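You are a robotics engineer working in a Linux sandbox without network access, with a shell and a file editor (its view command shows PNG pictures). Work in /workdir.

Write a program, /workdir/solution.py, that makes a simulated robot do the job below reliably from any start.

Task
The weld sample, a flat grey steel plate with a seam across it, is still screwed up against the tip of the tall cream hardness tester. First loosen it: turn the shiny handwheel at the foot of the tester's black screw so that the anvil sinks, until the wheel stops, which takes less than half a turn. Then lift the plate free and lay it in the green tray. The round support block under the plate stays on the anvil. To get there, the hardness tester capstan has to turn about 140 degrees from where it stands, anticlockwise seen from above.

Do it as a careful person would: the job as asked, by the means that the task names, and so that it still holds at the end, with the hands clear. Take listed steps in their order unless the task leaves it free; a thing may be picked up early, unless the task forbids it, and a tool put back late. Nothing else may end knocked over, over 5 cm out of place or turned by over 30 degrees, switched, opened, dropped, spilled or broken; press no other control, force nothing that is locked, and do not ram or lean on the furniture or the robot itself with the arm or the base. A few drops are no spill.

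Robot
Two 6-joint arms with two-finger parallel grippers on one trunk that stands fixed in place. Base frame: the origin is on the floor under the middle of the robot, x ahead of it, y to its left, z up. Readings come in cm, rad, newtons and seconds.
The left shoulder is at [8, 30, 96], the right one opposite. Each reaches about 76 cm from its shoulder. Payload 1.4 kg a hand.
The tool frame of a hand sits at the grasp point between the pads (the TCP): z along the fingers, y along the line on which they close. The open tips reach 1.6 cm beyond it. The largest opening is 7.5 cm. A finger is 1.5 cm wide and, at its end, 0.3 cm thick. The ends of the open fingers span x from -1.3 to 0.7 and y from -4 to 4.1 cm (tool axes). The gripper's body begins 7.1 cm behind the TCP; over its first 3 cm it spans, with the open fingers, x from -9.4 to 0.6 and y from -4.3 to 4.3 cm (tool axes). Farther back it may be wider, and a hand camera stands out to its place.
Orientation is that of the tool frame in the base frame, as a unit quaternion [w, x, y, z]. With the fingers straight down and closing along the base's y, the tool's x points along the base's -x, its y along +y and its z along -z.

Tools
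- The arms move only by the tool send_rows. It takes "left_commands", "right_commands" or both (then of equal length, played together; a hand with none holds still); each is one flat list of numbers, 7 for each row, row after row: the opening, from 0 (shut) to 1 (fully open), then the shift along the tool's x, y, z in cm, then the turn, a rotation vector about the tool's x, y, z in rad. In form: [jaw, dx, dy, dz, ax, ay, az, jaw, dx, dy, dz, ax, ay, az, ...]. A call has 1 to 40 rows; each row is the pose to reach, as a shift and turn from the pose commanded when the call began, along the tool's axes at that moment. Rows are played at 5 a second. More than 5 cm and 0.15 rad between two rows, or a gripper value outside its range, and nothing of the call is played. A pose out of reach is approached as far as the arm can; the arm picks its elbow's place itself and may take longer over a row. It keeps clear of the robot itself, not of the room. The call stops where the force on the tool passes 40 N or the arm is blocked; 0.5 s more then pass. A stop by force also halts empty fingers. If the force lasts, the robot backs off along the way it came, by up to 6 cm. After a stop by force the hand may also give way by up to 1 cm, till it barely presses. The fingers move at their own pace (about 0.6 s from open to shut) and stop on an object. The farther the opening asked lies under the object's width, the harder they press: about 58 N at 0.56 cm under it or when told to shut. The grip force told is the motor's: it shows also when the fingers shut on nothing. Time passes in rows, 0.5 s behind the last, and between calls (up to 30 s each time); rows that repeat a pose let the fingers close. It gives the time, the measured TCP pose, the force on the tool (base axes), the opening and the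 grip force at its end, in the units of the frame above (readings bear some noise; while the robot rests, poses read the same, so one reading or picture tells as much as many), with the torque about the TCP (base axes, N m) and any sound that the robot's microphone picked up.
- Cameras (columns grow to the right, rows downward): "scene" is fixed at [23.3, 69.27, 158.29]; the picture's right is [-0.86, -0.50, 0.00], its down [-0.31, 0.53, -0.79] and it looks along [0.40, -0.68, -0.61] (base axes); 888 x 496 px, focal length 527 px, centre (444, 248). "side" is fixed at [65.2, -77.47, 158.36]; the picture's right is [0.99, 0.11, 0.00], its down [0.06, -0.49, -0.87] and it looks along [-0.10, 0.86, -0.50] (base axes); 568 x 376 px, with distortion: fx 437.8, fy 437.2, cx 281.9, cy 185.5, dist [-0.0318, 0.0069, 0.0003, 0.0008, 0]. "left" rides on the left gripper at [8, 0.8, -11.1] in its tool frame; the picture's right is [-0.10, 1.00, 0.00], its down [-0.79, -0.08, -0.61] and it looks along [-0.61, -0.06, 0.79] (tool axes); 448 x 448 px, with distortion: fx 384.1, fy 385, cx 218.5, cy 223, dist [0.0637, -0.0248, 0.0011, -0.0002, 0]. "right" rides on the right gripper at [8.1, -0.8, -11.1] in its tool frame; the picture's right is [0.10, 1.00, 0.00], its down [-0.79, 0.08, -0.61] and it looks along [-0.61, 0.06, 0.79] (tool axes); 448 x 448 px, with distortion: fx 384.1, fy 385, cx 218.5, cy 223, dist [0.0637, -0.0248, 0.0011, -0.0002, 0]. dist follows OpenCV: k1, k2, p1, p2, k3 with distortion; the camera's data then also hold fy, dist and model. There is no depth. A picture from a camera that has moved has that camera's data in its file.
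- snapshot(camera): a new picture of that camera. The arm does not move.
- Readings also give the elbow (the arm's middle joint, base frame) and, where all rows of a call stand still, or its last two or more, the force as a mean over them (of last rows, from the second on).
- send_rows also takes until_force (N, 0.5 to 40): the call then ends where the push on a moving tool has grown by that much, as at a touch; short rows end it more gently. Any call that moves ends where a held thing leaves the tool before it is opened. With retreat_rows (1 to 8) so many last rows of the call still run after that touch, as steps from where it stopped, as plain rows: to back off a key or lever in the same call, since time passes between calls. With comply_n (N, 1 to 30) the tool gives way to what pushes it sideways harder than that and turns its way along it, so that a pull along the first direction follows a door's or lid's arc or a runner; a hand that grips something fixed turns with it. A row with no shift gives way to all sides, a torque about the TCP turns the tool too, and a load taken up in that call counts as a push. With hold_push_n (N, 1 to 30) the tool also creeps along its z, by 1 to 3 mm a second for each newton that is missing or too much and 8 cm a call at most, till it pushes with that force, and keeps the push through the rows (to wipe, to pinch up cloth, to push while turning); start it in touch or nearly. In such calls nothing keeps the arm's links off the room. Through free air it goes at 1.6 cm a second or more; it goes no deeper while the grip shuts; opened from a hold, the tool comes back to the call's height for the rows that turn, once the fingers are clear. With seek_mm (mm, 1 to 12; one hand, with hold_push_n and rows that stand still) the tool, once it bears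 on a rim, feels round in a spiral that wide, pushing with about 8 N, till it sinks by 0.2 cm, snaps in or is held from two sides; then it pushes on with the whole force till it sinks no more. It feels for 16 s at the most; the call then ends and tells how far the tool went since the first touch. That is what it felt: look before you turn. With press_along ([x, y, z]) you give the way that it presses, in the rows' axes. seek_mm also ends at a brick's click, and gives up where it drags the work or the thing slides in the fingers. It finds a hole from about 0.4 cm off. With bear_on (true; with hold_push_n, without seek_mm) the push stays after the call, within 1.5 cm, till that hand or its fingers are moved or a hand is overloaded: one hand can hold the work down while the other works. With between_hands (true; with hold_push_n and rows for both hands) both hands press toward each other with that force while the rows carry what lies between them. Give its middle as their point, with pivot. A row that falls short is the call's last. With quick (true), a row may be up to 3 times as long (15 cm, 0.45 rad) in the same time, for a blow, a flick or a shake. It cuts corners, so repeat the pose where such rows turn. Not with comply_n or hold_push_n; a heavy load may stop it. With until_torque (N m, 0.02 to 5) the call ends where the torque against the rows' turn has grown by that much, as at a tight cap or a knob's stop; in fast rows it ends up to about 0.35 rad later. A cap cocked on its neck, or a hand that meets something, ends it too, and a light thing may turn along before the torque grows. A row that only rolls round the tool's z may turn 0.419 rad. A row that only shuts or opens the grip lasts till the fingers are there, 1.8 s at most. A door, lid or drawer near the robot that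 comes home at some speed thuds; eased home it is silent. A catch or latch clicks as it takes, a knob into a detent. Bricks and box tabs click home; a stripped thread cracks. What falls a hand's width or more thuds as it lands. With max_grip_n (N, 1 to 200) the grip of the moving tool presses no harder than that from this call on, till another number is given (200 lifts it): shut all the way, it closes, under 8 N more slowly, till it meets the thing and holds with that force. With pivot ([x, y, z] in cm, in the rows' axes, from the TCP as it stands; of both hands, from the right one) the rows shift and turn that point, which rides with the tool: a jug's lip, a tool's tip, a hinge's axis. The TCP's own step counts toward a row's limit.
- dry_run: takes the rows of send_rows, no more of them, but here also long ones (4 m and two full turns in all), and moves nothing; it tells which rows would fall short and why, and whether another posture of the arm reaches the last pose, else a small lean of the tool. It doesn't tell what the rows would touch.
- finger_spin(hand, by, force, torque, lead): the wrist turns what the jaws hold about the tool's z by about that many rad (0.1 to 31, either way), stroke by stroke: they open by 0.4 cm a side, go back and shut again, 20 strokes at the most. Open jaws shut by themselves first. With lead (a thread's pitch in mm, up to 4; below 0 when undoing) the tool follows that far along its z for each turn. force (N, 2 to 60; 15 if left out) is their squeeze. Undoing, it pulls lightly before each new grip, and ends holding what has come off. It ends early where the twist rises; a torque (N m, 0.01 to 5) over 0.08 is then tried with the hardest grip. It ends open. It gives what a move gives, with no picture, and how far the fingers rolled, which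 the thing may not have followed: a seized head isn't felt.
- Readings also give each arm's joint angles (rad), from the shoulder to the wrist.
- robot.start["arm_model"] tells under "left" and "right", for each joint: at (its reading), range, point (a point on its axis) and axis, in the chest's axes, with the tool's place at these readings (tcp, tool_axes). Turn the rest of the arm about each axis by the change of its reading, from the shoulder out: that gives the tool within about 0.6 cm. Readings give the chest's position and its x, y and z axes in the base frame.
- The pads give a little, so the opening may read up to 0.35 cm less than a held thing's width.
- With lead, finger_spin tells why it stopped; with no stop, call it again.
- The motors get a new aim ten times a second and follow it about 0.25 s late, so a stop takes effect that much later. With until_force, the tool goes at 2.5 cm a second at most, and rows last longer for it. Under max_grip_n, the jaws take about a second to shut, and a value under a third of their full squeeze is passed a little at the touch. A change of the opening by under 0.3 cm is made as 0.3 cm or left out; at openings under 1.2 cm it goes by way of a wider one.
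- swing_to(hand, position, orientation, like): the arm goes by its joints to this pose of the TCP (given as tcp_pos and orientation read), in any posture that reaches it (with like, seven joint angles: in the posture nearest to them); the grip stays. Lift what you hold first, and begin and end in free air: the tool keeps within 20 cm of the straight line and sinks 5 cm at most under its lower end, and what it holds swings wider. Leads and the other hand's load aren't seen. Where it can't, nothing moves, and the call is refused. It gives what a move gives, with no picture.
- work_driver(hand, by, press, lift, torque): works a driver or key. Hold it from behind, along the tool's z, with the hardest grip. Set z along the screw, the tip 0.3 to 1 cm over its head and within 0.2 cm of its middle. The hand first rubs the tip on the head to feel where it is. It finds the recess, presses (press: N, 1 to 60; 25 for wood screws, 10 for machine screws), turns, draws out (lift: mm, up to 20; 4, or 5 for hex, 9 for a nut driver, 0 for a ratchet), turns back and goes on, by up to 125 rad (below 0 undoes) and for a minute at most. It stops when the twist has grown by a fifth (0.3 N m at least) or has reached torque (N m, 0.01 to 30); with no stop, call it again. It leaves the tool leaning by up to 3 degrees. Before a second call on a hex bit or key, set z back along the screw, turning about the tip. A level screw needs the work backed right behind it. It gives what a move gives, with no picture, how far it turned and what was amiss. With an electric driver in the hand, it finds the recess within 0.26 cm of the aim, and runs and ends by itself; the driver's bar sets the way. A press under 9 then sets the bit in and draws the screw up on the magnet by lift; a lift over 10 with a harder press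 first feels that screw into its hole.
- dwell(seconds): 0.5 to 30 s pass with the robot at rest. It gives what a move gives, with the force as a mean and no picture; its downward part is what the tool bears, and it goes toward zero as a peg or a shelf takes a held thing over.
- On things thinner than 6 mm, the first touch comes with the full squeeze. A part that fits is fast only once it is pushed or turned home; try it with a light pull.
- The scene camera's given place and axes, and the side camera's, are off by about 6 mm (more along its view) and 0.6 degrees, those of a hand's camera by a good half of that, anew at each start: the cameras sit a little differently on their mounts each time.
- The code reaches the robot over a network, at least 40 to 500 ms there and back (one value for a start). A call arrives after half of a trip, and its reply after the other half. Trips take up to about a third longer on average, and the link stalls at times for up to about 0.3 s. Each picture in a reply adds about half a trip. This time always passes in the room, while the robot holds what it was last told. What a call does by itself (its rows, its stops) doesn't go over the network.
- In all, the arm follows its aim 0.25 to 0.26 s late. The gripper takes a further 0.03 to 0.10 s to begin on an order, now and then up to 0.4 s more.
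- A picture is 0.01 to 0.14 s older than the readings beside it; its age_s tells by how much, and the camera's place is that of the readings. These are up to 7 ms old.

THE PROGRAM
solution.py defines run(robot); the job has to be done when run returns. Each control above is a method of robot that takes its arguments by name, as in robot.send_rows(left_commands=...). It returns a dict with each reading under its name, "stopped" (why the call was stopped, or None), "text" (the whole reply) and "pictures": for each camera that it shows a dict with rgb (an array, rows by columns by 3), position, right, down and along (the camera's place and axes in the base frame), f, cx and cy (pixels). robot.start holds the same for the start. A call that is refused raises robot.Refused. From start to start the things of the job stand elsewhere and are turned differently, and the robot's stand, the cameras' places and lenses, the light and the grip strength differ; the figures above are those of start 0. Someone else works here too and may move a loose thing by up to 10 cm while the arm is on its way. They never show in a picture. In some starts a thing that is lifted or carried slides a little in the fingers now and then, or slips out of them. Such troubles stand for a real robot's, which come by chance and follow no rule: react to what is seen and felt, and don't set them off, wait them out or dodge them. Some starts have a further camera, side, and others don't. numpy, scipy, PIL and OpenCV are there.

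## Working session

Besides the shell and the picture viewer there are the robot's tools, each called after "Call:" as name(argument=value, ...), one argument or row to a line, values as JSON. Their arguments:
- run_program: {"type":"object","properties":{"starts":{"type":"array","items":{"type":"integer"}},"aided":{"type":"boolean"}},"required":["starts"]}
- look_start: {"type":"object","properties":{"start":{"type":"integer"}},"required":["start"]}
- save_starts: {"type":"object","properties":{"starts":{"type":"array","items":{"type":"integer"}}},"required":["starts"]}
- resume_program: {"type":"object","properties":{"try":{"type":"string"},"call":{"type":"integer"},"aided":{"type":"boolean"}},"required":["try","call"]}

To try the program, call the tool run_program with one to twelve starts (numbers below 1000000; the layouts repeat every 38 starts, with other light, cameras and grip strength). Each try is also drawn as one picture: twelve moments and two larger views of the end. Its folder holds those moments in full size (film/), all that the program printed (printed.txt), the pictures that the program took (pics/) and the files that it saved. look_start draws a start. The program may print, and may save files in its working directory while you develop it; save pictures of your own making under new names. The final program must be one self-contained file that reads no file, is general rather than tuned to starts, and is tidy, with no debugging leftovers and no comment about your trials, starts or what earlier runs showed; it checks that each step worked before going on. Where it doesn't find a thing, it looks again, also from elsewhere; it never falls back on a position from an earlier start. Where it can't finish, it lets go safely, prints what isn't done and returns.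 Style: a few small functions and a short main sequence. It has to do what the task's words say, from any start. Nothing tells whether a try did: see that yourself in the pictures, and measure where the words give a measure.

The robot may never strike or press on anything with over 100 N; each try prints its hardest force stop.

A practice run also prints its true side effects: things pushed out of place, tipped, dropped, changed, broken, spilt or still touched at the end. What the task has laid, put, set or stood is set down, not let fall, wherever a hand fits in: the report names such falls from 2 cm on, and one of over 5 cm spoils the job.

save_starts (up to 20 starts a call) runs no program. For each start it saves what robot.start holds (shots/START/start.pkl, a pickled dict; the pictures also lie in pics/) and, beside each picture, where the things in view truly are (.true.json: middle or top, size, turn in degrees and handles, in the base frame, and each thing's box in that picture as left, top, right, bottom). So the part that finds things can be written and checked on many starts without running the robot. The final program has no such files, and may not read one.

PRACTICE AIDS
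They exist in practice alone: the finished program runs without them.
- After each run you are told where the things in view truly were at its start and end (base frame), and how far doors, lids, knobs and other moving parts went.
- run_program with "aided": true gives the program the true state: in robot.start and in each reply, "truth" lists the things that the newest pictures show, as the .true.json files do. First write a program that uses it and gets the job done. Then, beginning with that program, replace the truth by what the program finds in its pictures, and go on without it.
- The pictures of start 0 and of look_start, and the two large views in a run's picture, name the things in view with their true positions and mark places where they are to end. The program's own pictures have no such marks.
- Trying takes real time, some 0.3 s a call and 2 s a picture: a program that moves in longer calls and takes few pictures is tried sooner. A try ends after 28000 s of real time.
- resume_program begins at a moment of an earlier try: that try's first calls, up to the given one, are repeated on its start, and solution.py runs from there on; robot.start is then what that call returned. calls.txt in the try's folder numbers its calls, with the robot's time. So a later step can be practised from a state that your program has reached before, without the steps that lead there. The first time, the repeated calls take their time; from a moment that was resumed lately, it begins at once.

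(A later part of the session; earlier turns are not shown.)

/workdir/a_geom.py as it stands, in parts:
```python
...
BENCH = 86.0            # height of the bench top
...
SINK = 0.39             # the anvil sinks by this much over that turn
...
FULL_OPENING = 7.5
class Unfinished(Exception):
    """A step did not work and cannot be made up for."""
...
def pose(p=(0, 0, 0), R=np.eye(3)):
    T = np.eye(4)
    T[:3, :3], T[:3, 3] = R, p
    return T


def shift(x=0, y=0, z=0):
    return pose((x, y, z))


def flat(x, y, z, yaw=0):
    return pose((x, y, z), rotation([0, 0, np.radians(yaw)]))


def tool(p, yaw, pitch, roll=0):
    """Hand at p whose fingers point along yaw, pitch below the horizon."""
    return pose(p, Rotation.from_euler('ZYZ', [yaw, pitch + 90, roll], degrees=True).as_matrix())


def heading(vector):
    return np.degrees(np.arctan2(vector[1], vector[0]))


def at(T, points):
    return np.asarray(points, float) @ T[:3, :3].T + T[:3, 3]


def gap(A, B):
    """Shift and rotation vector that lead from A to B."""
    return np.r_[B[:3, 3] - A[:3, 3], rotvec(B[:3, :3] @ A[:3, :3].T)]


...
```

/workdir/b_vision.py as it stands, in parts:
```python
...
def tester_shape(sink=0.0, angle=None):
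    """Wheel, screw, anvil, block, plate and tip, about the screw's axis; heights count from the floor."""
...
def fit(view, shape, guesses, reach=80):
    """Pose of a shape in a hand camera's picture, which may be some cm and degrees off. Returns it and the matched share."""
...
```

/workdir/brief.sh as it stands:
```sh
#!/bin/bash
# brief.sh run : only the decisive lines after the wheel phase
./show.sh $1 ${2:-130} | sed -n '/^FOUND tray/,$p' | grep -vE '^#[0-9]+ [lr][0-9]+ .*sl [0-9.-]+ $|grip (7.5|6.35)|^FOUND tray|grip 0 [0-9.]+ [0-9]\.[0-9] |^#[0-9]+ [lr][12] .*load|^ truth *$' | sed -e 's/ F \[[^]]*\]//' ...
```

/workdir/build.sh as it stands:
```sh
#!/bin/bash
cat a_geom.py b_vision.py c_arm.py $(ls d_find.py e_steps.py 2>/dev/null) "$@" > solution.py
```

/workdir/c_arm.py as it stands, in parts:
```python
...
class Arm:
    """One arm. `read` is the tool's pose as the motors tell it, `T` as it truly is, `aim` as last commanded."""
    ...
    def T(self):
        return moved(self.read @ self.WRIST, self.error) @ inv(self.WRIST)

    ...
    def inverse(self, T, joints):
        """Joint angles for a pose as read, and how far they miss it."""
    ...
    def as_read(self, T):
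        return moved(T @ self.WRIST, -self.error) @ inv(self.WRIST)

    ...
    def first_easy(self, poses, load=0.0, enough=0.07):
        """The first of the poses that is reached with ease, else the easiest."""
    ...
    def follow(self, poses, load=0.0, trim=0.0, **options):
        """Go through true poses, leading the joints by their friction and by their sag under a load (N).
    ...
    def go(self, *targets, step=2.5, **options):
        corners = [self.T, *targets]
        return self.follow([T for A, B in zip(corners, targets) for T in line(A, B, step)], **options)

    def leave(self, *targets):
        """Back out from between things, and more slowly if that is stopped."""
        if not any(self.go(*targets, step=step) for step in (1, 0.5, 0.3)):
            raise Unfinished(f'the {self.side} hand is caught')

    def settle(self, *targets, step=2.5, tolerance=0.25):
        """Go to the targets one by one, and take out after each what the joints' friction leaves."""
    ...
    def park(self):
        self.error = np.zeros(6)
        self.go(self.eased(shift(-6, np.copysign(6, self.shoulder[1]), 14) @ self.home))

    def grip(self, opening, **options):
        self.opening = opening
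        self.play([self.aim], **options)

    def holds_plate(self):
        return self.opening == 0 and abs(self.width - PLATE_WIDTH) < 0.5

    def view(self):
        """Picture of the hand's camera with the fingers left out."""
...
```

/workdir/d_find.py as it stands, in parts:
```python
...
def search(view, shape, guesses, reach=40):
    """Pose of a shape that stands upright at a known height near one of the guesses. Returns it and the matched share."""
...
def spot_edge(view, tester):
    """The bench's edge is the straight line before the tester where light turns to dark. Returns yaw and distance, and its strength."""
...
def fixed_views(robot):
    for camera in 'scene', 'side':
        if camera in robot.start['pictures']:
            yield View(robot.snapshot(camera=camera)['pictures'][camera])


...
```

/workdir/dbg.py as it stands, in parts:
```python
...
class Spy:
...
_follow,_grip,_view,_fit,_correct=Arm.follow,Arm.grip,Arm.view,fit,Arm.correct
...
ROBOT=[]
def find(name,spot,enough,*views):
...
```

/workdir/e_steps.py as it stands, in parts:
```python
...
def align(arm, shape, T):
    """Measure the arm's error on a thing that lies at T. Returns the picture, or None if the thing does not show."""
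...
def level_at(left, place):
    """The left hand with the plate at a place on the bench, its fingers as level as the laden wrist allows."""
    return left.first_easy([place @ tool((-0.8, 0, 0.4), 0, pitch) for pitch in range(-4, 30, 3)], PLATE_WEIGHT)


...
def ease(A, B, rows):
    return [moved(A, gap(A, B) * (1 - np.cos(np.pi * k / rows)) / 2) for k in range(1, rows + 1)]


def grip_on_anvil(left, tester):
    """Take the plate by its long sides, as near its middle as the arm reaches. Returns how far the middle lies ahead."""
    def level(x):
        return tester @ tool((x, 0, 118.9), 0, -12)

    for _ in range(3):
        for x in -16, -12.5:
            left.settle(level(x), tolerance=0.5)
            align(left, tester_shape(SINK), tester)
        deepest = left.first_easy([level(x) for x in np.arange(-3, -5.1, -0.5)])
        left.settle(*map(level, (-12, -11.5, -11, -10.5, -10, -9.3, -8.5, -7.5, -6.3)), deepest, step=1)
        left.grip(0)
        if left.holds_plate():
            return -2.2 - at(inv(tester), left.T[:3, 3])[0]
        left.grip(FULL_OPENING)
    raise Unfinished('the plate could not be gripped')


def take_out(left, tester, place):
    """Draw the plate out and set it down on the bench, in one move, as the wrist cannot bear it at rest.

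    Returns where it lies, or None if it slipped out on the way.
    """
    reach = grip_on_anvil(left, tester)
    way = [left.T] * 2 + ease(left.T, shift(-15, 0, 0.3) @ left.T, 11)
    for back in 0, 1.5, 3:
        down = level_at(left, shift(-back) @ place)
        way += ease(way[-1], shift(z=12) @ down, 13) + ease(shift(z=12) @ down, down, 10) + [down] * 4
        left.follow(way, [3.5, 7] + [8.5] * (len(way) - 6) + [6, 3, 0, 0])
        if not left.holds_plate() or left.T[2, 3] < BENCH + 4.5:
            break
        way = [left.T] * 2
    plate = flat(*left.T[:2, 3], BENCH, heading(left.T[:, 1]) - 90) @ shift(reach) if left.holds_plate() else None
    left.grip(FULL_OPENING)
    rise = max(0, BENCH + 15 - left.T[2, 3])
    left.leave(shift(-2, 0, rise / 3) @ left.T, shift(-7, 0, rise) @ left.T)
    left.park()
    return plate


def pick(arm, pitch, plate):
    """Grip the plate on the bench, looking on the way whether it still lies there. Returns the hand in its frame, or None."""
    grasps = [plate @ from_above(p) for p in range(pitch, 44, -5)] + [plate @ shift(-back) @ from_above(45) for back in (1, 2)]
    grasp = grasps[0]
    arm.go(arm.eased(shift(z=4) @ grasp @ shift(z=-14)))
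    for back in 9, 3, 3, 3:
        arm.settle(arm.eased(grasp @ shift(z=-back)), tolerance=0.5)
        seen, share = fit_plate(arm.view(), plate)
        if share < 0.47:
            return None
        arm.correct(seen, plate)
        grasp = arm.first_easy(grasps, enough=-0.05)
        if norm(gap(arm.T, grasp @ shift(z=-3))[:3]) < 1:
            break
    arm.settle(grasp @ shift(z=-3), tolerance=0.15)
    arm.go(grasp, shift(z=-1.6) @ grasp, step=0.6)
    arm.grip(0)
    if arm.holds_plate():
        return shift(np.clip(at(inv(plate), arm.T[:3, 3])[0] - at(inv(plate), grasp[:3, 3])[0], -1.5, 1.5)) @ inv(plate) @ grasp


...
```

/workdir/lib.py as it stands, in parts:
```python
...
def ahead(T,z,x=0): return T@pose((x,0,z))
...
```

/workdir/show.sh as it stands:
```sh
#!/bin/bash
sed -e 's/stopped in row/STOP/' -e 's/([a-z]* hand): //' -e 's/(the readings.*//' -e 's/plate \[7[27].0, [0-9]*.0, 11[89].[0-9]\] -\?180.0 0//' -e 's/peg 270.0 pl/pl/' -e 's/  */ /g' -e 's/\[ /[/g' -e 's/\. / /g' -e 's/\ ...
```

```bash
cd /workdir && ./show.sh 027_start50 170 | sed -n '/#36 fit/,/#58 grip/p' | tail -12 | cut -c1-250; cat /tmp/bash_jobs.1000/83e451dc95d8/stdout | tail -3; ls runs/027_start50/film; sed -n 50,58p runs/027_start50/calls.txt
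```

```text
#36 fit 0.57 [-1.7 1.8 1 ] [1.6 -1.6 5.1]
 ~ 1 5#38 fit 0.65 [-0.3 0 -0.1] [0.5 2.3 0.5]
 ~ 1 6 ~ 1 3 ~ 0 0 ~ 2 1 ~ -1 1 ~ 3 1 ~ -2 0 ~ 2 0 ~ 0 1 ~ 0 -12 ~ -2 -3 ~ 2 9 ~ -2 -1#52 grip 0 5.71 59.9 
#54 l2 [56.1 2.6 95.6] [2 -16 -9] e [0.7 -0.5 9.2] lag 9.3 F [-6 4 10] w 5.58 sl 1.54 load -8.1
#55 l31 [54.5 2.4 95.5] [2 -17 -9] e [0.7 -0.6 9.1] lag 9.3 F [-5 4 12] w 5.58 sl 1.60 load -8.5
#56 l31 [53.3 2.3 96 ] [2 -14 -10] e [0.9 -0.8 9.6] lag 9.8 F [-4 3 13] w 5.54 sl 1.66 load -8.9
 truth plate [53.1, 0.2, 91.9] 151.0 68 tray [61.9, -14.8] 179.0
#58 grip 7.5 7.46 0.2 
24_48#51 0.53 [3.6 6.  0.8]
26_48#88 0.42 [ 2.9 -4.2  0.6]
27_0#76 0.42 [ 1.4 -4.9  0.3]
00_0s.png
01_13s.png
02_39s.png
03_53s.png
04_86s.png
05_109s.png
06_137s.png
07_179s.png
08_233s.png
09_274s.png
10_334s.png
11_381s.png
50 75.1 s send_rows
51 75.8 s send_rows
52 77.3 s send_rows
53 85.9 s send_rows
54 86.9 s send_rows
55 93.7 s send_rows
56 100.5 s send_rows
57 100.5 s snapshot
58 101.5 s send_rows
```

```bash
cd /workdir && cat > x3.py <<'E'

def run(robot):
    robot=Spy(robot);ROBOT.append(robot)
    left, right = arms = Arm(robot, 'left'), Arm(robot, 'right')
    tester = find('tester', spot_tester, 0.4, fixed_views(robot))
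    yaw, edge = find('edge', lambda view: spot_edge(view, tester), 0.25, fixed_views(robot))
    tester = flat(*tester[:2, 3], 0, yaw)
    right.park();left.park()
    def level(x): return tester @ tool((x, 0, 119.3), 0, -12)
    left.go(left.first_easy([tester @ tool((-24, 0, 113 - k), 0, 37 - 2.4 * k) for k in range(7)]))
    align(left, tester_shape(0), tester)
    for x in -16, -12.5:
        left.settle(level(x), tolerance=0.5)
        align(left, tester_shape(0), tester)
    def f(s,poses,*a,**k):
        _follow(s,poses,*a,**k);T=poses[-1];r=s.robot.last
        qa=s.inverse(s.aim,s.joints)[0];qr=s.inverse(s.read,s.joints)[0];qt=s.inverse(s.as_read(T),s.joints)[0]
        print('x %.1f'%at(inv(tester),T[:3,3])[0],'e',(gap(T,s.T)[:3]*10).round().astype(int),'aim',(gap(s.as_read(T),s.aim)[:3]*10).round().astype(int),'p %.1f'%np.degrees(gap(T,s.T)[4]),'sl %.2f/%.2f'%(s.joints[2]-.24,qt[2]-.24),'aim-read',((qa-qr)*1000).round().astype(int),'q3 %.2f'%r['left_joint angles'][2],'F',np.array(r['left_ft_force']).round().astype(int))
    Arm.follow=f
    deepest = left.first_easy([level(x) for x in np.arange(-3, -5.1, -0.5)])
    left.settle(*map(level, (-12, -11.5, -11, -10.5, -10, -9.3, -8.5, -7.5, -6.3)), deepest, step=1)
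    Arm.follow=d_follow
    v=left.view();fit(v,tester_shape(0),[tester])
    left.go(level(-15),step=1)
    left.park()
    print(' '*3000)
E
./build.sh dbg.py x3.py
```

```text
(no output)
```

Call:
run_program(
  starts=[50,14,0],
  aided=true,
)

```text
start 50: the program ran to its end; ended at 31 s after 27 calls; force stops 0; side effects: none; picture: runs/028_start50/film.png
truly, at the start (base frame, cm): hardness tester capstan middle [79.1, 20.1, 100.2], turned to 140.4 degrees (shut 0.0, open 1260.0); weld sample middle [77.0, 20.0, 119.2], turned -180.0 degrees; tested tray inside top [61.9, -14.8, 86.4], turned 179.0 degrees; spring plunger middle [61.2, -31.6, 87.8], turned -90.0 degrees; red plunger pin middle [61.2, -31.6, 90.4], slid to -0.0 (shut 0.0, open 1.8); spring plunger middle [61.2, -24.6, 87.8], turned -90.0 degrees; blue plunger pin middle [61.2, -24.6, 90.4], slid to -0.0 (shut 0.0, open 1.8); spring plunger middle [61.2, -38.6, 87.8], turned -90.0 degrees; yellow plunger pin middle [61.2, -38.6, 90.4], slid to -0.0 (shut 0.0, open 1.8); tested tray middle [61.9, -14.8, 89.0], turned 179.0 degrees; rubber test block middle [61.2, -57.0, 87.2], turned -90.0 degrees; hardness test block middle [69.7, -5.6, 87.5], turned -90.0 degrees; rubber test block middle [61.2, -64.5, 87.2], turned -90.0 degrees
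truly, at the end (base frame, cm): hardness tester capstan middle [79.1, 20.1, 100.2], turned to 140.4 degrees (shut 0.0, open 1260.0); weld sample middle [77.0, 20.0, 119.2], turned -180.0 degrees; tested tray inside top [61.9, -14.8, 86.4], turned 179.0 degrees; yellow plunger pin middle [61.2, -38.6, 90.4], slid to -0.0 (shut 0.0, open 1.8); red plunger pin middle [61.2, -31.6, 90.4], slid to -0.0 (shut 0.0, open 1.8); spring plunger middle [61.2, -38.6, 87.8], turned -90.0 degrees; spring plunger middle [61.2, -31.6, 87.8], turned -90.0 degrees; blue plunger pin middle [61.2, -24.6, 90.4], slid to -0.0 (shut 0.0, open 1.8); spring plunger middle [61.2, -24.6, 87.8], turned -90.0 degrees; rubber test block middle [61.2, -57.0, 87.2], turned -90.0 degrees; tested tray middle [61.9, -14.8, 89.0], turned 179.0 degrees; rubber test block middle [61.2, -64.5, 87.2], turned -90.0 degrees
truly, parts that move: hardness tester capstan turns from 0 (shut) to 1260 (open) degrees: 140.4 at the start, 140.4 to 140.4 on the way, 140.4 at the end; red plunger pin slides from 0 (shut) to 18 (open) mm: -0 at the start, -0 to -0 on the way, -0 at the end; blue plunger pin slides from 0 (shut) to 18 (open) mm: -0 at the start, -0 to -0 on the way, -0 at the end; yellow plunger pin slides from 0 (shut) to 18 (open) mm: -0 at the start, -0 to -0 on the way, -0 at the end; hardness tester anvil slides from 0 (shut) to 35 (open) mm: 3.9 at the start, 3.9 to 3.9 on the way, 3.9 at the end; hardness tester power button slides from 0 (shut) to 3 (open) mm: -0 at the start, -0 to -0 on the way, -0 at the end; hardness tester indenter slides from 0 (shut) to 6 (open) mm: -0 at the start, -0 to -0 on the way, -0 at the end; hardness tester start button slides from 0 (shut) to 3 (open) mm: -0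 at the start, -0 to -0 on the way, -0 at the end

start 14: the program ran to its end; ended at 36 s after 25 calls; force stops 0; side effects: none; picture: runs/028_start14/film.png
truly, at the start (base frame, cm): hardness tester capstan middle [79.1, 20.1, 100.2], turned to 140.4 degrees (shut 0.0, open 1260.0); weld sample middle [77.0, 20.0, 119.2], turned -180.0 degrees; tested tray inside top [61.9, -20.2, 86.4], turned 179.0 degrees; spring plunger middle [61.2, -30.0, 87.8], turned -90.0 degrees; blue plunger pin middle [61.2, -30.0, 90.4], slid to -0.0 (shut 0.0, open 1.8); spring plunger middle [61.2, -37.0, 87.8], turned -90.0 degrees; red plunger pin middle [61.2, -37.0, 90.4], slid to -0.0 (shut 0.0, open 1.8); tested tray middle [61.9, -20.2, 89.0], turned 179.0 degrees; spring plunger middle [61.2, -44.0, 87.8], turned -90.0 degrees; yellow plunger pin middle [61.2, -44.0, 90.4], slid to -0.0 (shut 0.0, open 1.8); hardness test block middle [69.7, -11.0, 87.5], turned -90.0 degrees; hardness test block middle [78.2, -11.0, 87.5], turned -90.0 degrees
truly, at the end (base frame, cm): hardness tester capstan middle [79.1, 20.1, 100.2], turned to 140.4 degrees (shut 0.0, open 1260.0); weld sample middle [77.0, 20.0, 119.2], turned -180.0 degrees; tested tray inside top [61.9, -20.2, 86.4], turned 179.0 degrees; red plunger pin middle [61.2, -37.0, 90.4], slid to -0.0 (shut 0.0, open 1.8); blue plunger pin middle [61.2, -30.0, 90.4], slid to -0.0 (shut 0.0, open 1.8); yellow plunger pin middle [61.2, -44.0, 90.4], slid to -0.0 (shut 0.0, open 1.8); spring plunger middle [61.2, -37.0, 87.8], turned -90.0 degrees; spring plunger middle [61.2, -30.0, 87.8], turned -90.0 degrees; spring plunger middle [61.2, -44.0, 87.8], turned -90.0 degrees; tested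 tray middle [61.9, -20.2, 89.0], turned 179.0 degrees; rubber test block middle [61.2, -57.0, 87.2], turned -90.0 degrees; rubber test block middle [61.2, -64.5, 87.2], turned -90.0 degrees
truly, parts that move: hardness tester capstan turns from 0 (shut) to 1260 (open) degrees: 140.4 at the start, 140.4 to 140.4 on the way, 140.4 at the end; blue plunger pin slides from 0 (shut) to 18 (open) mm: -0 at the start, -0 to -0 on the way, -0 at the end; red plunger pin slides from 0 (shut) to 18 (open) mm: -0 at the start, -0 to -0 on the way, -0 at the end; yellow plunger pin slides from 0 (shut) to 18 (open) mm: -0 at the start, -0 to -0 on the way, -0 at the end; hardness tester anvil slides from 0 (shut) to 35 (open) mm: 3.9 at the start, 3.9 to 3.9 on the way, 3.9 at the end; hardness tester indenter slides from 0 (shut) to 6 (open) mm: -0 at the start, -0 to -0 on the way, -0 at the end; hardness tester start button slides from 0 (shut) to 3 (open) mm: -0 at the start, -0 to -0 on the way, -0 at the end; hardness tester power button slides from 0 (shut) to 3 (open) mm: -0 at the start, -0 to -0 on the way, -0 at the end

start 0: the program ran to its end; ended at 31 s after 24 calls; force stops 0; side effects: none; picture: runs/028_start0/film.png
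truly, at the start (base frame, cm): hardness tester capstan middle [79.1, 20.1, 100.2], turned to 140.4 degrees (shut 0.0, open 1260.0); weld sample middle [77.0, 20.0, 119.2], turned -180.0 degrees; tested tray inside top [59.8, -6.0, 86.4], turned -23.0 degrees; spring plunger middle [65.8, -33.0, 87.8], turned -90.0 degrees; yellow plunger pin middle [65.8, -33.0, 90.4], slid to -0.0 (shut 0.0, open 1.8); spring plunger middle [65.8, -26.0, 87.8], turned -90.0 degrees; red plunger pin middle [65.8, -26.0, 90.4], slid to -0.0 (shut 0.0, open 1.8); spring plunger middle [65.8, -19.0, 87.8], turned -90.0 degrees; blue plunger pin middle [65.8, -19.0, 90.4], slid to -0.0 (shut 0.0, open 1.8); tested tray middle [59.8, -6.0, 89.0], turned -23.0 degrees; rubber test block middle [61.2, -57.0, 87.2], turned -90.0 degrees; rubber test block middle [61.2, -64.5, 87.2], turned -90.0 degrees; hardness tester anvil middle [79.2, 20.0, 108.3], slid to 0.39 (shut 0.0, open 3.5)
truly, at the end (base frame, cm): hardness tester capstan middle [79.1, 20.1, 100.2], turned to 140.4 degrees (shut 0.0, open 1260.0); weld sample middle [77.0, 20.0, 119.2], turned -180.0 degrees; tested tray inside top [59.8, -6.0, 86.4], turned -23.0 degrees; yellow plunger pin middle [65.8, -33.0, 90.4], slid to -0.0 (shut 0.0, open 1.8); spring plunger middle [65.8, -33.0, 87.8], turned -90.0 degrees; red plunger pin middle [65.8, -26.0, 90.4], slid to -0.0 (shut 0.0, open 1.8); spring plunger middle [65.8, -26.0, 87.8], turned -90.0 degrees; rubber test block middle [61.2, -57.0, 87.2], turned -90.0 degrees; blue plunger pin middle [65.8, -19.0, 90.4], slid to -0.0 (shut 0.0, open 1.8); spring plunger middle [65.8, -19.0, 87.8], turned -90.0 degrees; rubber test block middle [61.2, -64.5, 87.2], turned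 -90.0 degrees; tested tray middle [59.8, -6.0, 89.0], turned -23.0 degrees
truly, parts that move: hardness tester capstan turns from 0 (shut) to 1260 (open) degrees: 140.4 at the start, 140.4 to 140.4 on the way, 140.4 at the end; yellow plunger pin slides from 0 (shut) to 18 (open) mm: -0 at the start, -0 to -0 on the way, -0 at the end; red plunger pin slides from 0 (shut) to 18 (open) mm: -0 at the start, -0 to -0 on the way, -0 at the end; blue plunger pin slides from 0 (shut) to 18 (open) mm: -0 at the start, -0 to -0 on the way, -0 at the end; hardness tester anvil slides from 0 (shut) to 35 (open) mm: 3.9 at the start, 3.9 to 3.9 on the way, 3.9 at the end; hardness tester indenter slides from 0 (shut) to 6 (open) mm: -0 at the start, -0 to -0 on the way, -0 at the end; hardness tester power button slides from 0 (shut) to 3 (open) mm: -0 at the start, -0 to -0 on the way, -0 at the end; hardness tester start button slides from 0 (shut) to 3 (open) mm: -0 at the start, -0 to -0 on the way, -0 at the end
```

```bash
cd /workdir && for s in 50 14 0; do echo == $s; grep -E "^x |fit" runs/028_start$s/printed.txt | sed 's/  */ /g; s/\[ /[/g' | cut -c1-150; done
```

```text
== 50
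#6 fit 0.56 [2.8 -1.3 -2.6] [2.2 4.4 -0.7]
 ~ -2 -2#9 fit 0.52 [-1. 0.7 1.1] [-0. -3. 1.1]
 ~ 1 2#11 fit 0.69 [-0.2 0.4 -0.2] [-0.1 2. 0. ]
x -12.0 e [1 2 1] aim [3 2 -4] p -0.1 sl 1.00/1.01 aim-read [-2 8 -5 7 -6 5] q3 0.00 F [0 -1 1]
x -11.5 e [-1 -1 0] aim [1 -5 -4] p 0.1 sl 0.98/0.97 aim-read [4 12 -11 6 -2 -8] q3 0.00 F [-6 1 -3]
x -11.0 e [0 1 0] aim [3 2 -4] p 0.1 sl 0.95/0.94 aim-read [-3 14 -13 5 1 -3] q3 0.00 F [-8 1 -3]
x -10.5 e [-1 -1 0] aim [2 -2 -4] p -0.0 sl 0.91/0.90 aim-read [3 15 -17 9 9 0] q3 0.00 F [-8 2 -3]
x -10.0 e [-1 0 0] aim [3 2 -4] p -0.1 sl 0.87/0.86 aim-read [-5 16 -21 14 -6 3] q3 0.00 F [-11 2 -4]
x -9.3 e [0 0 -1] aim [3 1 -4] p 0.1 sl 0.81/0.81 aim-read [-3 14 -17 11 -7 -4] q3 0.00 F [-8 0 -3]
x -8.5 e [0 0 0] aim [3 1 -4] p -0.1 sl 0.74/0.74 aim-read [-5 14 -17 13 -6 5] q3 0.00 F [-8 2 -2]
x -7.5 e [1 1 1] aim [3 3 -4] p -0.1 sl 0.63/0.64 aim-read [-4 10 -9 10 -6 -3] q3 0.00 F [-14 2 -4]
x -6.3 e [0 -1 1] aim [2 1 -5] p 0.1 sl 0.48/0.49 aim-read [-4 7 1 1 -3 8] q3 0.00 F [-13 2 -5]
x -5.0 e [4 0 -11] aim [2 4 -5] p 1.4 sl 0.23/0.25 aim-read [-5 -16 22 -22 1 5] q3 0.00 F [10 -3 4]
x -5.0 e [-1 -1 3] aim [-3 -2 8] p -0.3 sl 0.27/0.26 aim-read [1 -16 18 -13 -1 3] q3 0.00 F [-4 2 -2]
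x -5.0 e [0 1 3] aim [1 2 -3] p -0.1 sl 0.21/0.25 aim-read [-2 -13 44 -25 2 -3] q3 0.00 F [1 -1 2]
x -5.0 e [0 -1 -5] aim [-3 -2 6] p 0.4 sl 0.30/0.26 aim-read [2 -9 -9 -1 2 2] q3 0.00 F [6 0 1]
#25 fit 0.56 [-0.2 -0.4 0. ] [0.3 0.2 0.1]
== 14
#6 fit 0.59 [1.8 0. -1.7] [0.8 3.6 -1.1]
 ~ -2 -1#9 fit 0.54 [-1.2 0. 1.1] [-0. -3. -0.3]
 ~ 1 4#11 fit 0.66 [-0.2 0.2 -0.1] [0. 1.8 0.3]
x -12.0 e [2 0 0] aim [3 1 -4] p 0.2 sl 1.03/1.04 aim-read [-1 4 3 -2 1 4] q3 0.00 F [-9 2 -3]
x -11.5 e [1 1 -1] aim [3 3 -2] p 0.1 sl 1.01/1.01 aim-read [-4 7 -4 -3 0 -5] q3 0.00 F [-9 1 -4]
x -11.0 e [0 -1 1] aim [1 -2 -3] p -0.1 sl 0.98/0.98 aim-read [2 7 -2 3 4 -1] q3 0.00 F [-9 2 -4]
x -10.5 e [0 0 -1] aim [2 3 -4] p 0.1 sl 0.95/0.94 aim-read [-4 9 -8 3 4 -6] q3 0.00 F [-5 0 -3]
x -10.0 e [-1 -1 2] aim [1 -1 -3] p -0.1 sl 0.91/0.91 aim-read [0 11 -3 -1 6 3] q3 0.00 F [1 0 0]
x -9.3 e [1 2 -1] aim [3 4 -4] p 0.2 sl 0.85/0.85 aim-read [-4 5 3 -6 -2 -6] q3 0.00 F [2 -1 1]
x -8.5 e [0 -1 -1] aim [2 -1 -4] p -0.1 sl 0.80/0.79 aim-read [1 11 -13 8 5 -1] q3 0.00 F [-11 2 -4]
x -7.5 e [0 1 2] aim [2 4 -4] p -0.1 sl 0.69/0.70 aim-read [-5 10 -2 -1 -3 -9] q3 0.00 F [-9 1 -3]
x -6.3 e [-1 1 0] aim [2 2 -4] p -0.2 sl 0.58/0.57 aim-read [-4 15 -16 11 -5 3] q3 0.00 F [-10 1 -3]
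x -5.0 e [-1 1 2] aim [2 3 -5] p -0.4 sl 0.40/0.38 aim-read [-5 18 -17 14 -5 -2] q3 0.00 F [-13 1 -4]
x -5.0 e [0 -2 -1] aim [2 -2 -6] p 0.2 sl 0.38/0.38 aim-read [0 11 -5 0 0 0] q3 0.00 F [-16 3 -6]
#23 fit 0.54 [-0.4 -0.3 -0.1] [-0.2 0.9 0.9]
== 0
#6 fit 0.67 [0.3 1.6 1.6] [-2.8 -1.8 3.2]
 ~ -3 -1#9 fit 0.73 [-1.1 -2.7 0.3] [-3. 0.6 -2.7]
 ~ -1 1#11 fit 0.72 [0.1 0.1 -0.1] [-0.1 -1.6 0.1]
x -12.0 e [1 2 -3] aim [3 2 -11] p 0.5 sl 1.24/1.24 aim-read [2 11 11 -15 10 -7] q3 0.00 F [-2 0 1]
x -11.5 e [0 -3 1] aim [2 -3 -1] p 0.2 sl 1.20/1.21 aim-read [1 11 -6 -10 2 0] q3 0.00 F [-4 2 1]
x -11.0 e [0 3 3] aim [3 4 0] p -0.6 sl 1.18/1.18 aim-read [-2 13 -8 -2 4 -2] q3 0.00 F [-6 2 -4]
x -10.5 e [0 -2 1] aim [2 -5 -4] p -0.2 sl 1.15/1.15 aim-read [4 12 -9 7 2 7] q3 0.00 F [-7 2 -2]
x -10.0 e [0 1 0] aim [3 3 -4] p 0.0 sl 1.12/1.12 aim-read [-3 13 -12 6 1 -8] q3 0.00 F [-7 1 -2]
x -9.3 e [1 -2 0] aim [3 -1 -4] p -0.2 sl 1.08/1.08 aim-read [-2 8 -6 11 -3 -4] q3 0.00 F [-9 2 -3]
x -8.5 e [1 1 1] aim [3 2 -4] p -0.2 sl 1.02/1.03 aim-read [-4 6 -3 11 -3 8] q3 0.00 F [-9 1 -4]
x -7.5 e [0 0 0] aim [2 1 -4] p 0.1 sl 0.95/0.96 aim-read [-3 9 -5 5 -3 0] q3 0.00 F [-12 1 -4]
x -6.3 e [0 1 1] aim [3 3 -5] p -0.1 sl 0.86/0.87 aim-read [-6 8 -1 5 -10 -6] q3 0.00 F [-8 1 -3]
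x -3.0 e [0 1 1] aim [3 2 -5] p -0.0 sl 0.54/0.55 aim-read [-3 12 -7 7 -2 5] q3 0.00 F [-17 2 -5]
#22 fit 0.58 [-0.1 0.3 -0.1] [-0. 1.1 -1.4]
```

```bash
cd /workdir && python - <<'E'
def sub(f,a,b,n=1):
    s=open(f).read();assert s.count(a)==n,(f,a,s.count(a));open(f,'w').write(s.replace(a,b))
s=open('e_steps.py').read()
i,j=s.index('def grip_on_anvil'),s.index('def pick(')
s=s[:i]+'''def grip_on_anvil(left, tester):
    """Take the plate by its long sides, as near its middle as the arm reaches. Returns how far the middle lies ahead.

    Fingers that point upward reach farther. They have little room beside the plate, so they go in by short steps.
    """
    def level(x):
        return pose(at(tester, [x, 0, grasp[2, 3]]), grasp[:3, :3])

    grasps = [tester @ tool((x, 0, 119.2), 0, pitch) @ shift(z=-1.5) for x, pitch in zip(
        (-1.5, -2, -2.5, -3, -3, -3.5, -3.5, -4, -4.5), (-12, -12, -12, -12, -17, -17, -22, -22, -22))]
    grasp = grasps[0]
    for least_width in 5.8, 5.8, 5.5:
        for x in -16, -12.5:
            left.settle(level(x), tolerance=0.5)
            align(left, tester_shape(SINK), tester)
            grasp = left.first_easy(grasps, enough=0.04)
        left.settle(*map(level, (-12, -11.5, -11, -10.5, -10, -9.3, -8.5, -7.5, -6.3)), grasp, step=1)
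        if norm(gap(left.T, grasp)[:3]) < 1:
            left.grip(0)
            if left.holds_plate() and left.width > least_width:
                return -2.2 - at(inv(tester), left.T[:3, 3])[0]
            left.grip(FULL_OPENING)
        left.leave(level(-16))
    raise Unfinished('the plate could not be gripped')


def take_out(left, tester, place):
    """Draw the plate out and set it down on the bench, in one move, as the wrist cannot bear it at rest.

    A hand that stays high stands on a plate that hangs down, or on its camera: it tries again from farther in, then out.
    Returns where the plate lies, or None if it slipped out on the way.
    """
    reach = grip_on_anvil(left, tester)
    way = [left.T] * 2 + ease(left.T, shift(-15, 0, 0.3) @ left.T, 11)
    for inward, outward in (0, 0), (4, 0), (0, 2):
        down = level_at(left, shift(-outward) @ place)
        way += ease(way[-1], shift(inward, 0, 12) @ down, 13) + ease(shift(inward, 0, 12) @ down, down, 10) + [down] * 4
        left.follow(way, [3.5, 7] + [8.5] * (len(way) - 6) + [6, 3, 0, 0])
        if not left.holds_plate() or left.T[2, 3] < BENCH + 5:
            break
        way = [left.T] * 2
    plate = flat(*left.T[:2, 3], BENCH, heading(left.T[:, 1]) - 90) @ shift(reach) if left.holds_plate() else None
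    left.grip(FULL_OPENING)
    rise = max(0, BENCH + 15 - left.T[2, 3])
    left.leave(shift(-2, 0, rise / 3) @ left.T, shift(-7, 0, rise) @ left.T)
    left.park()
    return plate


'''+s[j:]
open('e_steps.py','w').write(s)
E
cat > shallow.py <<'E'

_fe=Arm.first_easy
def _fe2(s,poses,load=0.0,enough=0.07):
    if enough==0.04: return shift(-1.6)@poses[-1]
    return _fe(s,poses,load,enough)
Arm.first_easy=_fe2
E
./build.sh dbg.py shallow.py
```

```text
(no output)
```

Call:
run_program(
  starts=[50,39,52],
  aided=true,
)

```text
start 50: the program ran to its end; ended at 219 s after 128 calls; force stops 0; side effects: none; picture: runs/029_start50/film.png
truly, at the start (base frame, cm): hardness tester capstan middle [79.1, 20.1, 100.2], turned to 140.4 degrees (shut 0.0, open 1260.0); weld sample middle [77.0, 20.0, 119.2], turned -180.0 degrees; tested tray inside top [61.9, -14.8, 86.4], turned 179.0 degrees; spring plunger middle [61.2, -31.6, 87.8], turned -90.0 degrees; red plunger pin middle [61.2, -31.6, 90.4], slid to -0.0 (shut 0.0, open 1.8); spring plunger middle [61.2, -24.6, 87.8], turned -90.0 degrees; blue plunger pin middle [61.2, -24.6, 90.4], slid to -0.0 (shut 0.0, open 1.8); spring plunger middle [61.2, -38.6, 87.8], turned -90.0 degrees; yellow plunger pin middle [61.2, -38.6, 90.4], slid to -0.0 (shut 0.0, open 1.8); tested tray middle [61.9, -14.8, 89.0], turned 179.0 degrees; rubber test block middle [61.2, -57.0, 87.2], turned -90.0 degrees; hardness test block middle [69.7, -5.6, 87.5], turned -90.0 degrees; rubber test block middle [61.2, -64.5, 87.2], turned -90.0 degrees
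truly, at the end (base frame, cm): hardness tester capstan middle [79.2, 19.9, 100.2], turned to -0.0 degrees (shut 0.0, open 1260.0); weld sample middle [63.1, -15.0, 87.2], turned 180.0 degrees; tested tray inside top [61.9, -14.9, 86.4], turned 179.0 degrees; yellow plunger pin middle [61.2, -38.6, 90.4], slid to -0.0 (shut 0.0, open 1.8); red plunger pin middle [61.2, -31.6, 90.4], slid to -0.0 (shut 0.0, open 1.8); spring plunger middle [61.2, -38.6, 87.8], turned -90.0 degrees; spring plunger middle [61.2, -31.6, 87.8], turned -90.0 degrees; blue plunger pin middle [61.2, -24.6, 90.4], slid to -0.0 (shut 0.0, open 1.8); spring plunger middle [61.2, -24.6, 87.8], turned -90.0 degrees; rubber test block middle [61.2, -57.0, 87.2], turned -90.0 degrees; tested tray middle [61.9, -14.9, 89.0], turned 179.0 degrees; rubber test block middle [61.2, -64.5, 87.2], turned -90.0 degrees
truly, parts that move: hardness tester capstan turns from 0 (shut) to 1260 (open) degrees: 140.4 at the start, -0 to 140.4 on the way, -0 at the end; red plunger pin slides from 0 (shut) to 18 (open) mm: -0 at the start, -0 to -0 on the way, -0 at the end; blue plunger pin slides from 0 (shut) to 18 (open) mm: -0 at the start, -0 to -0 on the way, -0 at the end; yellow plunger pin slides from 0 (shut) to 18 (open) mm: -0 at the start, -0 to -0 on the way, -0 at the end; hardness tester power button slides from 0 (shut) to 3 (open) mm: -0 at the start, -0 to -0 on the way, -0 at the end; hardness tester anvil slides from 0 (shut) to 35 (open) mm: 3.9 at the start, -0 to 3.9 on the way, -0 at the end; hardness tester indenter slides from 0 (shut) to 6 (open) mm: -0 at the start, -0 to -0 on the way, -0 at the end; hardness tester start button slides from 0 (shut) to 3 (open) mm: -0 at the start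, -0 to -0 on the way, -0 at the end

start 39: the program ran to its end; ended at 185 s after 93 calls; force stops 1, the hardest at 40 N; side effects: none; picture: runs/029_start39/film.png
truly, at the start (base frame, cm): hardness tester capstan middle [74.1, 5.1, 100.2], turned to 140.4 degrees (shut 0.0, open 1260.0); weld sample middle [72.0, 5.0, 119.2], turned -180.0 degrees; tested tray inside top [56.9, -39.2, 86.4], turned 179.0 degrees; tested tray middle [56.9, -39.2, 89.0], turned 179.0 degrees; hardness test block middle [64.7, -30.0, 87.5], turned -90.0 degrees; spring plunger middle [56.2, -49.0, 87.8], turned -90.0 degrees; blue plunger pin middle [56.2, -49.0, 90.4], slid to -0.0 (shut 0.0, open 1.8); spring plunger middle [56.2, -56.0, 87.8], turned -90.0 degrees; red plunger pin middle [56.2, -56.0, 90.4], slid to -0.0 (shut 0.0, open 1.8); hardness test block middle [73.2, -30.0, 87.5], turned -90.0 degrees; spring plunger middle [56.2, -63.0, 87.8], turned -90.0 degrees; yellow plunger pin middle [56.2, -63.0, 90.4], slid to -0.0 (shut 0.0, open 1.8)
truly, at the end (base frame, cm): hardness tester capstan middle [74.2, 4.9, 100.2], turned to -0.0 degrees (shut 0.0, open 1260.0); weld sample middle [58.2, -39.0, 87.2], turned 176.0 degrees; tested tray inside top [56.9, -39.2, 86.4], turned 179.0 degrees; tested tray middle [56.9, -39.2, 89.0], turned 179.0 degrees; blue plunger pin middle [56.2, -49.0, 90.4], slid to -0.0 (shut 0.0, open 1.8); spring plunger middle [56.2, -49.0, 87.8], turned -90.0 degrees; red plunger pin middle [56.2, -56.0, 90.4], slid to -0.0 (shut 0.0, open 1.8); spring plunger middle [56.2, -56.0, 87.8], turned -90.0 degrees; hardness test block middle [64.7, -30.0, 87.5], turned -90.0 degrees; yellow plunger pin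 middle [56.2, -63.0, 90.4], slid to -0.0 (shut 0.0, open 1.8); spring plunger middle [56.2, -63.0, 87.8], turned -90.0 degrees; hardness test block middle [73.2, -30.0, 87.5], turned -90.0 degrees
truly, parts that move: hardness tester capstan turns from 0 (shut) to 1260 (open) degrees: 140.4 at the start, -0 to 140.4 on the way, -0 at the end; blue plunger pin slides from 0 (shut) to 18 (open) mm: -0 at the start, -0 to -0 on the way, -0 at the end; red plunger pin slides from 0 (shut) to 18 (open) mm: -0 at the start, -0 to -0 on the way, -0 at the end; yellow plunger pin slides from 0 (shut) to 18 (open) mm: -0 at the start, -0 to -0 on the way, -0 at the end; hardness tester anvil slides from 0 (shut) to 35 (open) mm: 3.9 at the start, -0 to 3.9 on the way, -0 at the end; hardness tester power button slides from 0 (shut) to 3 (open) mm: -0 at the start, -0 to -0 on the way, -0 at the end; hardness tester start button slides from 0 (shut) to 3 (open) mm: -0 at the start, -0 to -0 on the way, -0 at the end; hardness tester indenter slides from 0 (shut) to 6 (open) mm: -0 at the start, -0 to -0 on the way, -0 at the end

start 52: the program ran to its end; ended at 152 s after 90 calls; force stops 0; side effects: none; picture: runs/029_start52/film.png
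truly, at the start (base frame, cm): hardness tester capstan middle [79.1, 20.1, 100.2], turned to 140.4 degrees (shut 0.0, open 1260.0); weld sample middle [77.0, 20.0, 119.2], turned -180.0 degrees; tested tray inside top [61.9, -20.2, 86.4], turned 179.0 degrees; spring plunger middle [61.2, -30.0, 87.8], turned -90.0 degrees; blue plunger pin middle [61.2, -30.0, 90.4], slid to -0.0 (shut 0.0, open 1.8); spring plunger middle [61.2, -37.0, 87.8], turned -90.0 degrees; red plunger pin middle [61.2, -37.0, 90.4], slid to -0.0 (shut 0.0, open 1.8); tested tray middle [61.9, -20.2, 89.0], turned 179.0 degrees; spring plunger middle [61.2, -44.0, 87.8], turned -90.0 degrees; hardness test block middle [69.7, -11.0, 87.5], turned -90.0 degrees; hardness test block middle [78.2, -11.0, 87.5], turned -90.0 degrees
truly, at the end (base frame, cm): hardness tester capstan middle [79.2, 19.9, 100.2], turned to -0.0 degrees (shut 0.0, open 1260.0); weld sample middle [62.3, -20.2, 87.2], turned -179.0 degrees; tested tray inside top [61.8, -20.4, 86.4], turned -180.0 degrees; red plunger pin middle [61.2, -37.0, 90.4], slid to -0.0 (shut 0.0, open 1.8); blue plunger pin middle [61.2, -30.0, 90.4], slid to -0.0 (shut 0.0, open 1.8); yellow plunger pin middle [61.2, -44.0, 90.4], slid to -0.0 (shut 0.0, open 1.8); spring plunger middle [61.2, -37.0, 87.8], turned -90.0 degrees; spring plunger middle [61.2, -30.0, 87.8], turned -90.0 degrees; spring plunger middle [61.2, -44.0, 87.8], turned -90.0 degrees; tested tray middle [61.8, -20.4, 89.0], turned -180.0 degrees; rubber test block middle [61.2, -57.0, 87.2], turned -90.0 degrees; rubber test block middle [61.2, -64.5, 87.2], turned -90.0 degrees
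truly, parts that move: hardness tester capstan turns from 0 (shut) to 1260 (open) degrees: 140.4 at the start, -0 to 140.4 on the way, -0 at the end; blue plunger pin slides from 0 (shut) to 18 (open) mm: -0 at the start, -0 to -0 on the way, -0 at the end; red plunger pin slides from 0 (shut) to 18 (open) mm: -0 at the start, -0 to -0 on the way, -0 at the end; hardness tester anvil slides from 0 (shut) to 35 (open) mm: 3.9 at the start, -0 to 3.9 on the way, -0 at the end; hardness tester power button slides from 0 (shut) to 3 (open) mm: -0 at the start, -0 to -0 on the way, -0 at the end; hardness tester indenter slides from 0 (shut) to 6 (open) mm: -0 at the start, -0 to -0 on the way, -0 at the end; hardness tester start button slides from 0 (shut) to 3 (open) mm: -0 at the start, -0 to -0 on the way, -0 at the end; yellow plunger pin slides from 0 (shut) to 18 (open) mm: -0 at the start, -0 to -0 on the way, -0 at the end
```

```bash
cd /workdir && for s in 50 39 52; do echo == $s; ./brief.sh 029_start$s 220 | head -24; done
```

```text
== 50
PLAN 5 right 50 [56.1 3.1] 0
#37 fit 0.58 [-1.6 1.8 0.7] [1.4 -1.4 4.6]
#39 fit 0.61 [-0.7 0.1 -0.1] [0.8 2.1 0.7]
 ~ 1 0 ~ 3 8 ~ -1 -1 ~ 1 1 ~ -1 0 ~ 3 0 ~ -2 0 ~ 2 0 ~ -1 0 ~ -3 -11 ~ 2 5 ~ -1 0#52 grip 0 5.97 60.0 
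#55 l30 [55.3 3.1 96.3] [0 -17 -9] e [-0 0 9.9] lag 8.1 w 5.87 sl 1.64 STOP 30 (left): the arm was blocked
#56 l30 [53.1 3 95.6] [3 -14 -10] e [-0.2 -0.1 9.2] lag 7.5 w 5.87 sl 1.71 STOP 30 (left): the arm was blocked
 truth plate [55.3, 1.3, 91.6] 165.0 61
PLAN 4 right 45 [58.4 3.1] 1
#65 fit 0.78 [-4 -0.7 0.5] [-0.5 -2.2 -11.4]
#69 fit 0.74 [0.4 0.1 -0.1] [-0.5 -0.2 -0.2]
#75 grip 0 0.0 42.6 
 truth plate [54.5, 1.5, 86.8] 171.0 0
#77 grip 0 0.0 43.1 
 truth plate [54.5, 1.5, 86.8] 171.0 0
 spot plate 88 0.70 [56 2.4] -8
FOUND plate [56 2.4] -8 truth plate [54.5, 1.5, 86.8] 171.0 0
PLAN 4 right 45 [56 2.4] -8
#94 fit 0.78 [-0.8 -0.1 0.5] [-1.2 -2.3 -0.7]
#99 fit 0.80 [0 -0.1 0 ] [-0 0 -0.2]
#105 grip 0 5.97 59.8 
#106 r23 [53.6 -14 97.9] [-3 45 -0] e [0.5 -0.3 -0.3] lag 6.2 w 5.97 sl 1.34 load 8.3
#107 match 0.98 [2.6 -0 ] 5.4 truth plate [52.8, -14.0, 96.6] 177.0 2
sight False [-2.6 0.7 -0.1] [1.7 -0.3 -3 ]
#108 r5 [53.6 -13.9 98.4] [-3 44 -0] e [0.5 -0.2 0.2] lag 5.7 w 5.97 sl 1.23 load 6.9
== 39
PLAN -1 right 60 [52.2 -2.5] 1
#33 fit 0.58 [-0 -1.1 1.4] [-1.2 -1.3 -2.4]
 ~ 1 1#36 fit 0.66 [-0.7 -0.6 -0.2] [-0 1.9 -0.3]
 ~ 0 1 ~ 3 10 ~ 0 -2 ~ 3 3 ~ -1 0 ~ 2 1 ~ 1 1 ~ 1 1 ~ 1 1 ~ -4 -12 ~ 0 1#48 grip 0 6.01 49.9 
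#49 l40 [50.1 5.8 121.2] [3 -29 -10] e [-1.3 8.3 34.8] lag 0.0 w 0.0 sl 1.65 STOP 18 (left): LOST
 truth plate [50.6, 4.0, 86.8] 173.0 0
 spot plate 59 0.71 [51.1 4.1] -4
FOUND plate [51.1 4.1] -4 truth plate [50.6, 4.0, 86.8] 173.0 0
PLAN 2 right 55 [51.1 4.1] -4
#65 fit 0.78 [0 0.1 -0.2] [-2.1 0.7 -0.3]
#68 fit 0.81 [-0.1 -0.1 0 ] [-0.1 -0.1 -0 ]
#74 grip 0 5.98 49.9 
#75 r37 [49.5 -37.9 98.6] [-0 44 -1] e [0.4 -0.3 0.4] lag 5.4 w 5.95 sl 1.59 load 7.4
#76 match 0.94 [0 -2.3] -6.0 truth plate [50.0, -37.4, 96.7] 178.0 10
sight True [-0.5 1.7 0.5] [1.6 -0.7 1.8]
#77 r26 [57.9 -37.6 89.5] [-0 52 -1] e [1 -0.1 1.8] lag 3.0 w 5.95 sl 1.18 load -1.8
 truth plate [58.6, -39.1, 87.2] 176.0 1
#84 r1 [59.3 -37.8 92 ] [-2 48 -2] e [1.3 -0.2 1.9] lag 0.0 w 4.62 sl 1.15 STOP 1 (right): LOST
 truth plate [58.2, -39.0, 87.2] 176.0 0
#90 match 0.83 [-0.9 0.8] -3.9 truth plate [58.2, -39.0, 87.2] 176.0 0
 truth plate [58.2, -39.0, 87.2] 176.0 0
 
== 52
PLAN 3 right 50 [57 1.6] 0
#34 fit 0.67 [0.1 0.7 0.3] [0.9 0.2 0.2]
 ~ 4 3 ~ 0 3#37 fit 0.75 [-0.3 -0 -0 ] [0.1 0.5 0.1]
 ~ 2 3 ~ -1 3 ~ 2 1 ~ -2 1 ~ 2 1 ~ -1 0 ~ -1 1 ~ 3 0 ~ -2 -1 ~ -1 -9 ~ 1 -2#49 grip 0 5.99 54.2 
 truth plate [62.4, 1.9, 88.9] 179.0 21
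PLAN 29 right 45 [62.1 1.2] 1
#61 fit 0.69 [-0.8 2.3 2.2] [6.1 -2.6 -4 ]
#63 fit 0.79 [0.2 -0.3 -0.2] [0.1 -0.1 -0.1]
#69 grip 0 5.99 54.1 
#70 r26 [53.2 -20.7 97.9] [0 45 0] e [0.3 -0 -0.3] lag 6.2 w 5.97 sl 1.46 load 7.5
#71 match 0.95 [1 0.2] 13.5 truth plate [53.8, -19.1, 96.5] 177.0 7
sight True [-1 1 -0.7] [0 -1.7 -3.2]
#72 r26 [60.9 -20.7 88.1] [1 43 0] e [0.6 -0 0.6] lag 1.8 w 5.99 sl 1.29 load -1.3
 truth plate [62.6, -20.0, 87.8] -179.0 6
 truth plate [62.2, -20.2, 87.2] -179.0 0
#87 match 0.85 [0.5 -2.4] -4.8 truth plate [62.3, -20.2, 87.2] -179.0 0
 truth plate [62.3, -20.2, 87.2] -179.0 0
 
```

```bash
cd /workdir && ./show.sh 029_start50 170 | sed -n '/^PLAN 4 right 45 \[58.4/,/#105/p' | cut -c1-150
```

```text
PLAN 4 right 45 [58.4 3.1] 1
#62 r17 [47.5 3.2 101.4] [1 45 1] e [0.2 0.3 -0.2] lag 0.3 F [0 -0 1] w 7.49 sl 0.73 
#63 r4 [50.9 2.7 93.5] [0 46 -0] e [0.1 -0.3 -0.6] lag 0.4 F [-5 -4 1] w 7.49 sl 0.90 
#65 fit 0.78 [-4 -0.7 0.5] [-0.5 -2.2 -11.4]
#66 r3 [54.9 2.8 89.1] [0 46 -1] e [-0.2 -0.2 -0.8] lag 0.4 F [1 0 2] w 7.49 sl 0.94 
#69 fit 0.74 [0.4 0.1 -0.1] [-0.5 -0.2 -0.2]
#74 r8 [57.8 4.1 89.5] [3 42 3] e [0.6 1.1 3.3] lag 4.6 F [-2 2 11] w 7.49 sl 0.82 
#75 grip 0 0.0 42.6 
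 truth plate [54.5, 1.5, 86.8] 171.0 0 tray [61.9, -14.8] 179.0
#77 grip 0 0.0 43.1 
 truth plate [54.5, 1.5, 86.8] 171.0 0 tray [61.9, -14.8] 179.0
#79 grip 6.35 6.37 0.0 
#80 r10 [58.2 4.9 97.9] [6 39 6] e [0.2 0.1 -0.1] lag 1.1 F [-4 -3 -3] w 6.37 sl 0.57 
#81 grip 7.5 7.46 0.1 
#82 r19 [34 -36.3 102.3] [-21 87 -21] e [0.1 -0 -0.2] lag 0.2 F [-5 1 -3] w 7.46 sl 1.19 
#83 r5 [38 -30.2 103.7] [-0 60 0] e [-0 0 -0.3] lag 0.3 F [3 -1 3] w 7.46 sl 1.50 
#85 r5 [38.1 -17.8 103.7] [-0 61 -0] e [0.1 0.4 -0.3] lag 0.3 F [-1 -1 -0] w 7.46 sl 1.38 
#87 r6 [38.2 -2.7 103.8] [0 60 0] e [0.2 0.3 -0.2] lag 0.3 F [-6 -6 -5] w 7.46 sl 0.92 
#89 r14 [33.9 -36.5 102.1] [-20 87 -20] e [0.1 -0.2 -0.3] lag 0.3 F [0 1 -0] w 7.46 sl 1.20 
 spot plate 88 0.70 [56 2.4] -8
FOUND plate [56 2.4] -8 truth plate [54.5, 1.5, 86.8] 171.0 0 tray [61.9, -14.8] 179.0
FOUND tray [61.6 -14 ] -2 truth plate [54.5, 1.5, 86.8] 171.0 0 tray [61.9, -14.8] 179.0
PLAN 4 right 45 [56 2.4] -8
#91 r17 [45 4 101.4] [-8 45 -0] e [0.1 0.1 -0.2] lag 0.2 F [-7 -10 -5] w 7.46 sl 0.62 
#92 r4 [48.6 3.2 93.4] [-8 46 -1] e [0.2 -0.3 -0.7] lag 0.3 F [-2 -0 3] w 7.46 sl 0.87 
#94 fit 0.78 [-0.8 -0.1 0.5] [-1.2 -2.3 -0.7]
#95 r2 [52.8 2.5 89.1] [-9 46 -1] e [0.2 -0.4 -0.8] lag 0.2 F [-6 -6 0] w 7.46 sl 0.89 
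#99 fit 0.80 [0 -0.1 0 ] [-0 0 -0.2]
#104 r8 [55.1 2.8 88 ] [-8 44 -0] e [0.3 0.2 1.8] lag 3.0 F [-2 3 8] w 7.49 sl 0.84 
#105 grip 0 5.97 59.8 
```

```bash
cd /workdir && python - <<'E'
import glob,re
import numpy as np
E=[]
for f in sorted(glob.glob('runs/02[0-9]*/printed.txt')):
    L=open(f).read().split('\n')
    for i,l in enumerate(L):
        m=re.search(r'#\d+ grip 0 (\S+) (\S+)',l)
        if m and float(m.group(2))>30 and re.match(r'#\d+ [lr][789] ',L[i-1]):
            a=[np.array(x.split(),float) for x in re.findall(r'\[([^\]]*)\]',L[i-1])]
            if a[0][2]>100: continue
            y=np.radians(a[1][0]);lat=-np.sin(y)*a[2][0]+np.cos(y)*a[2][1]
            E.append((lat,a[2][2],float(m.group(1))))
            if abs(float(m.group(1))-5.97)>.06 or abs(lat)>.55: print(f[6:-12],L[i-1][:70],m.group(1))
E=np.array(E);print(len(E),np.percentile(E[:,0],[5,25,50,75,95]).round(2),np.percentile(E[:,1],[5,25,50,75,95]))
E
```

```text
20_start9 #112 r7 [61.6 -9.  87.7] [-9. 50. -0.] e [ 0.1 -0.1  0.6] lag 1.0 F [2 0.0
29_start50 #74 r8 [57.8  4.1 89.5] [ 3. 42.  3.] e [0.6 1.1 3.3] lag 4.6 F [-2.   0.0
53 [-0.3  -0.2  -0.09  0.05  0.3 ] [0.72 1.3  1.5  1.8  2.2 ]
```

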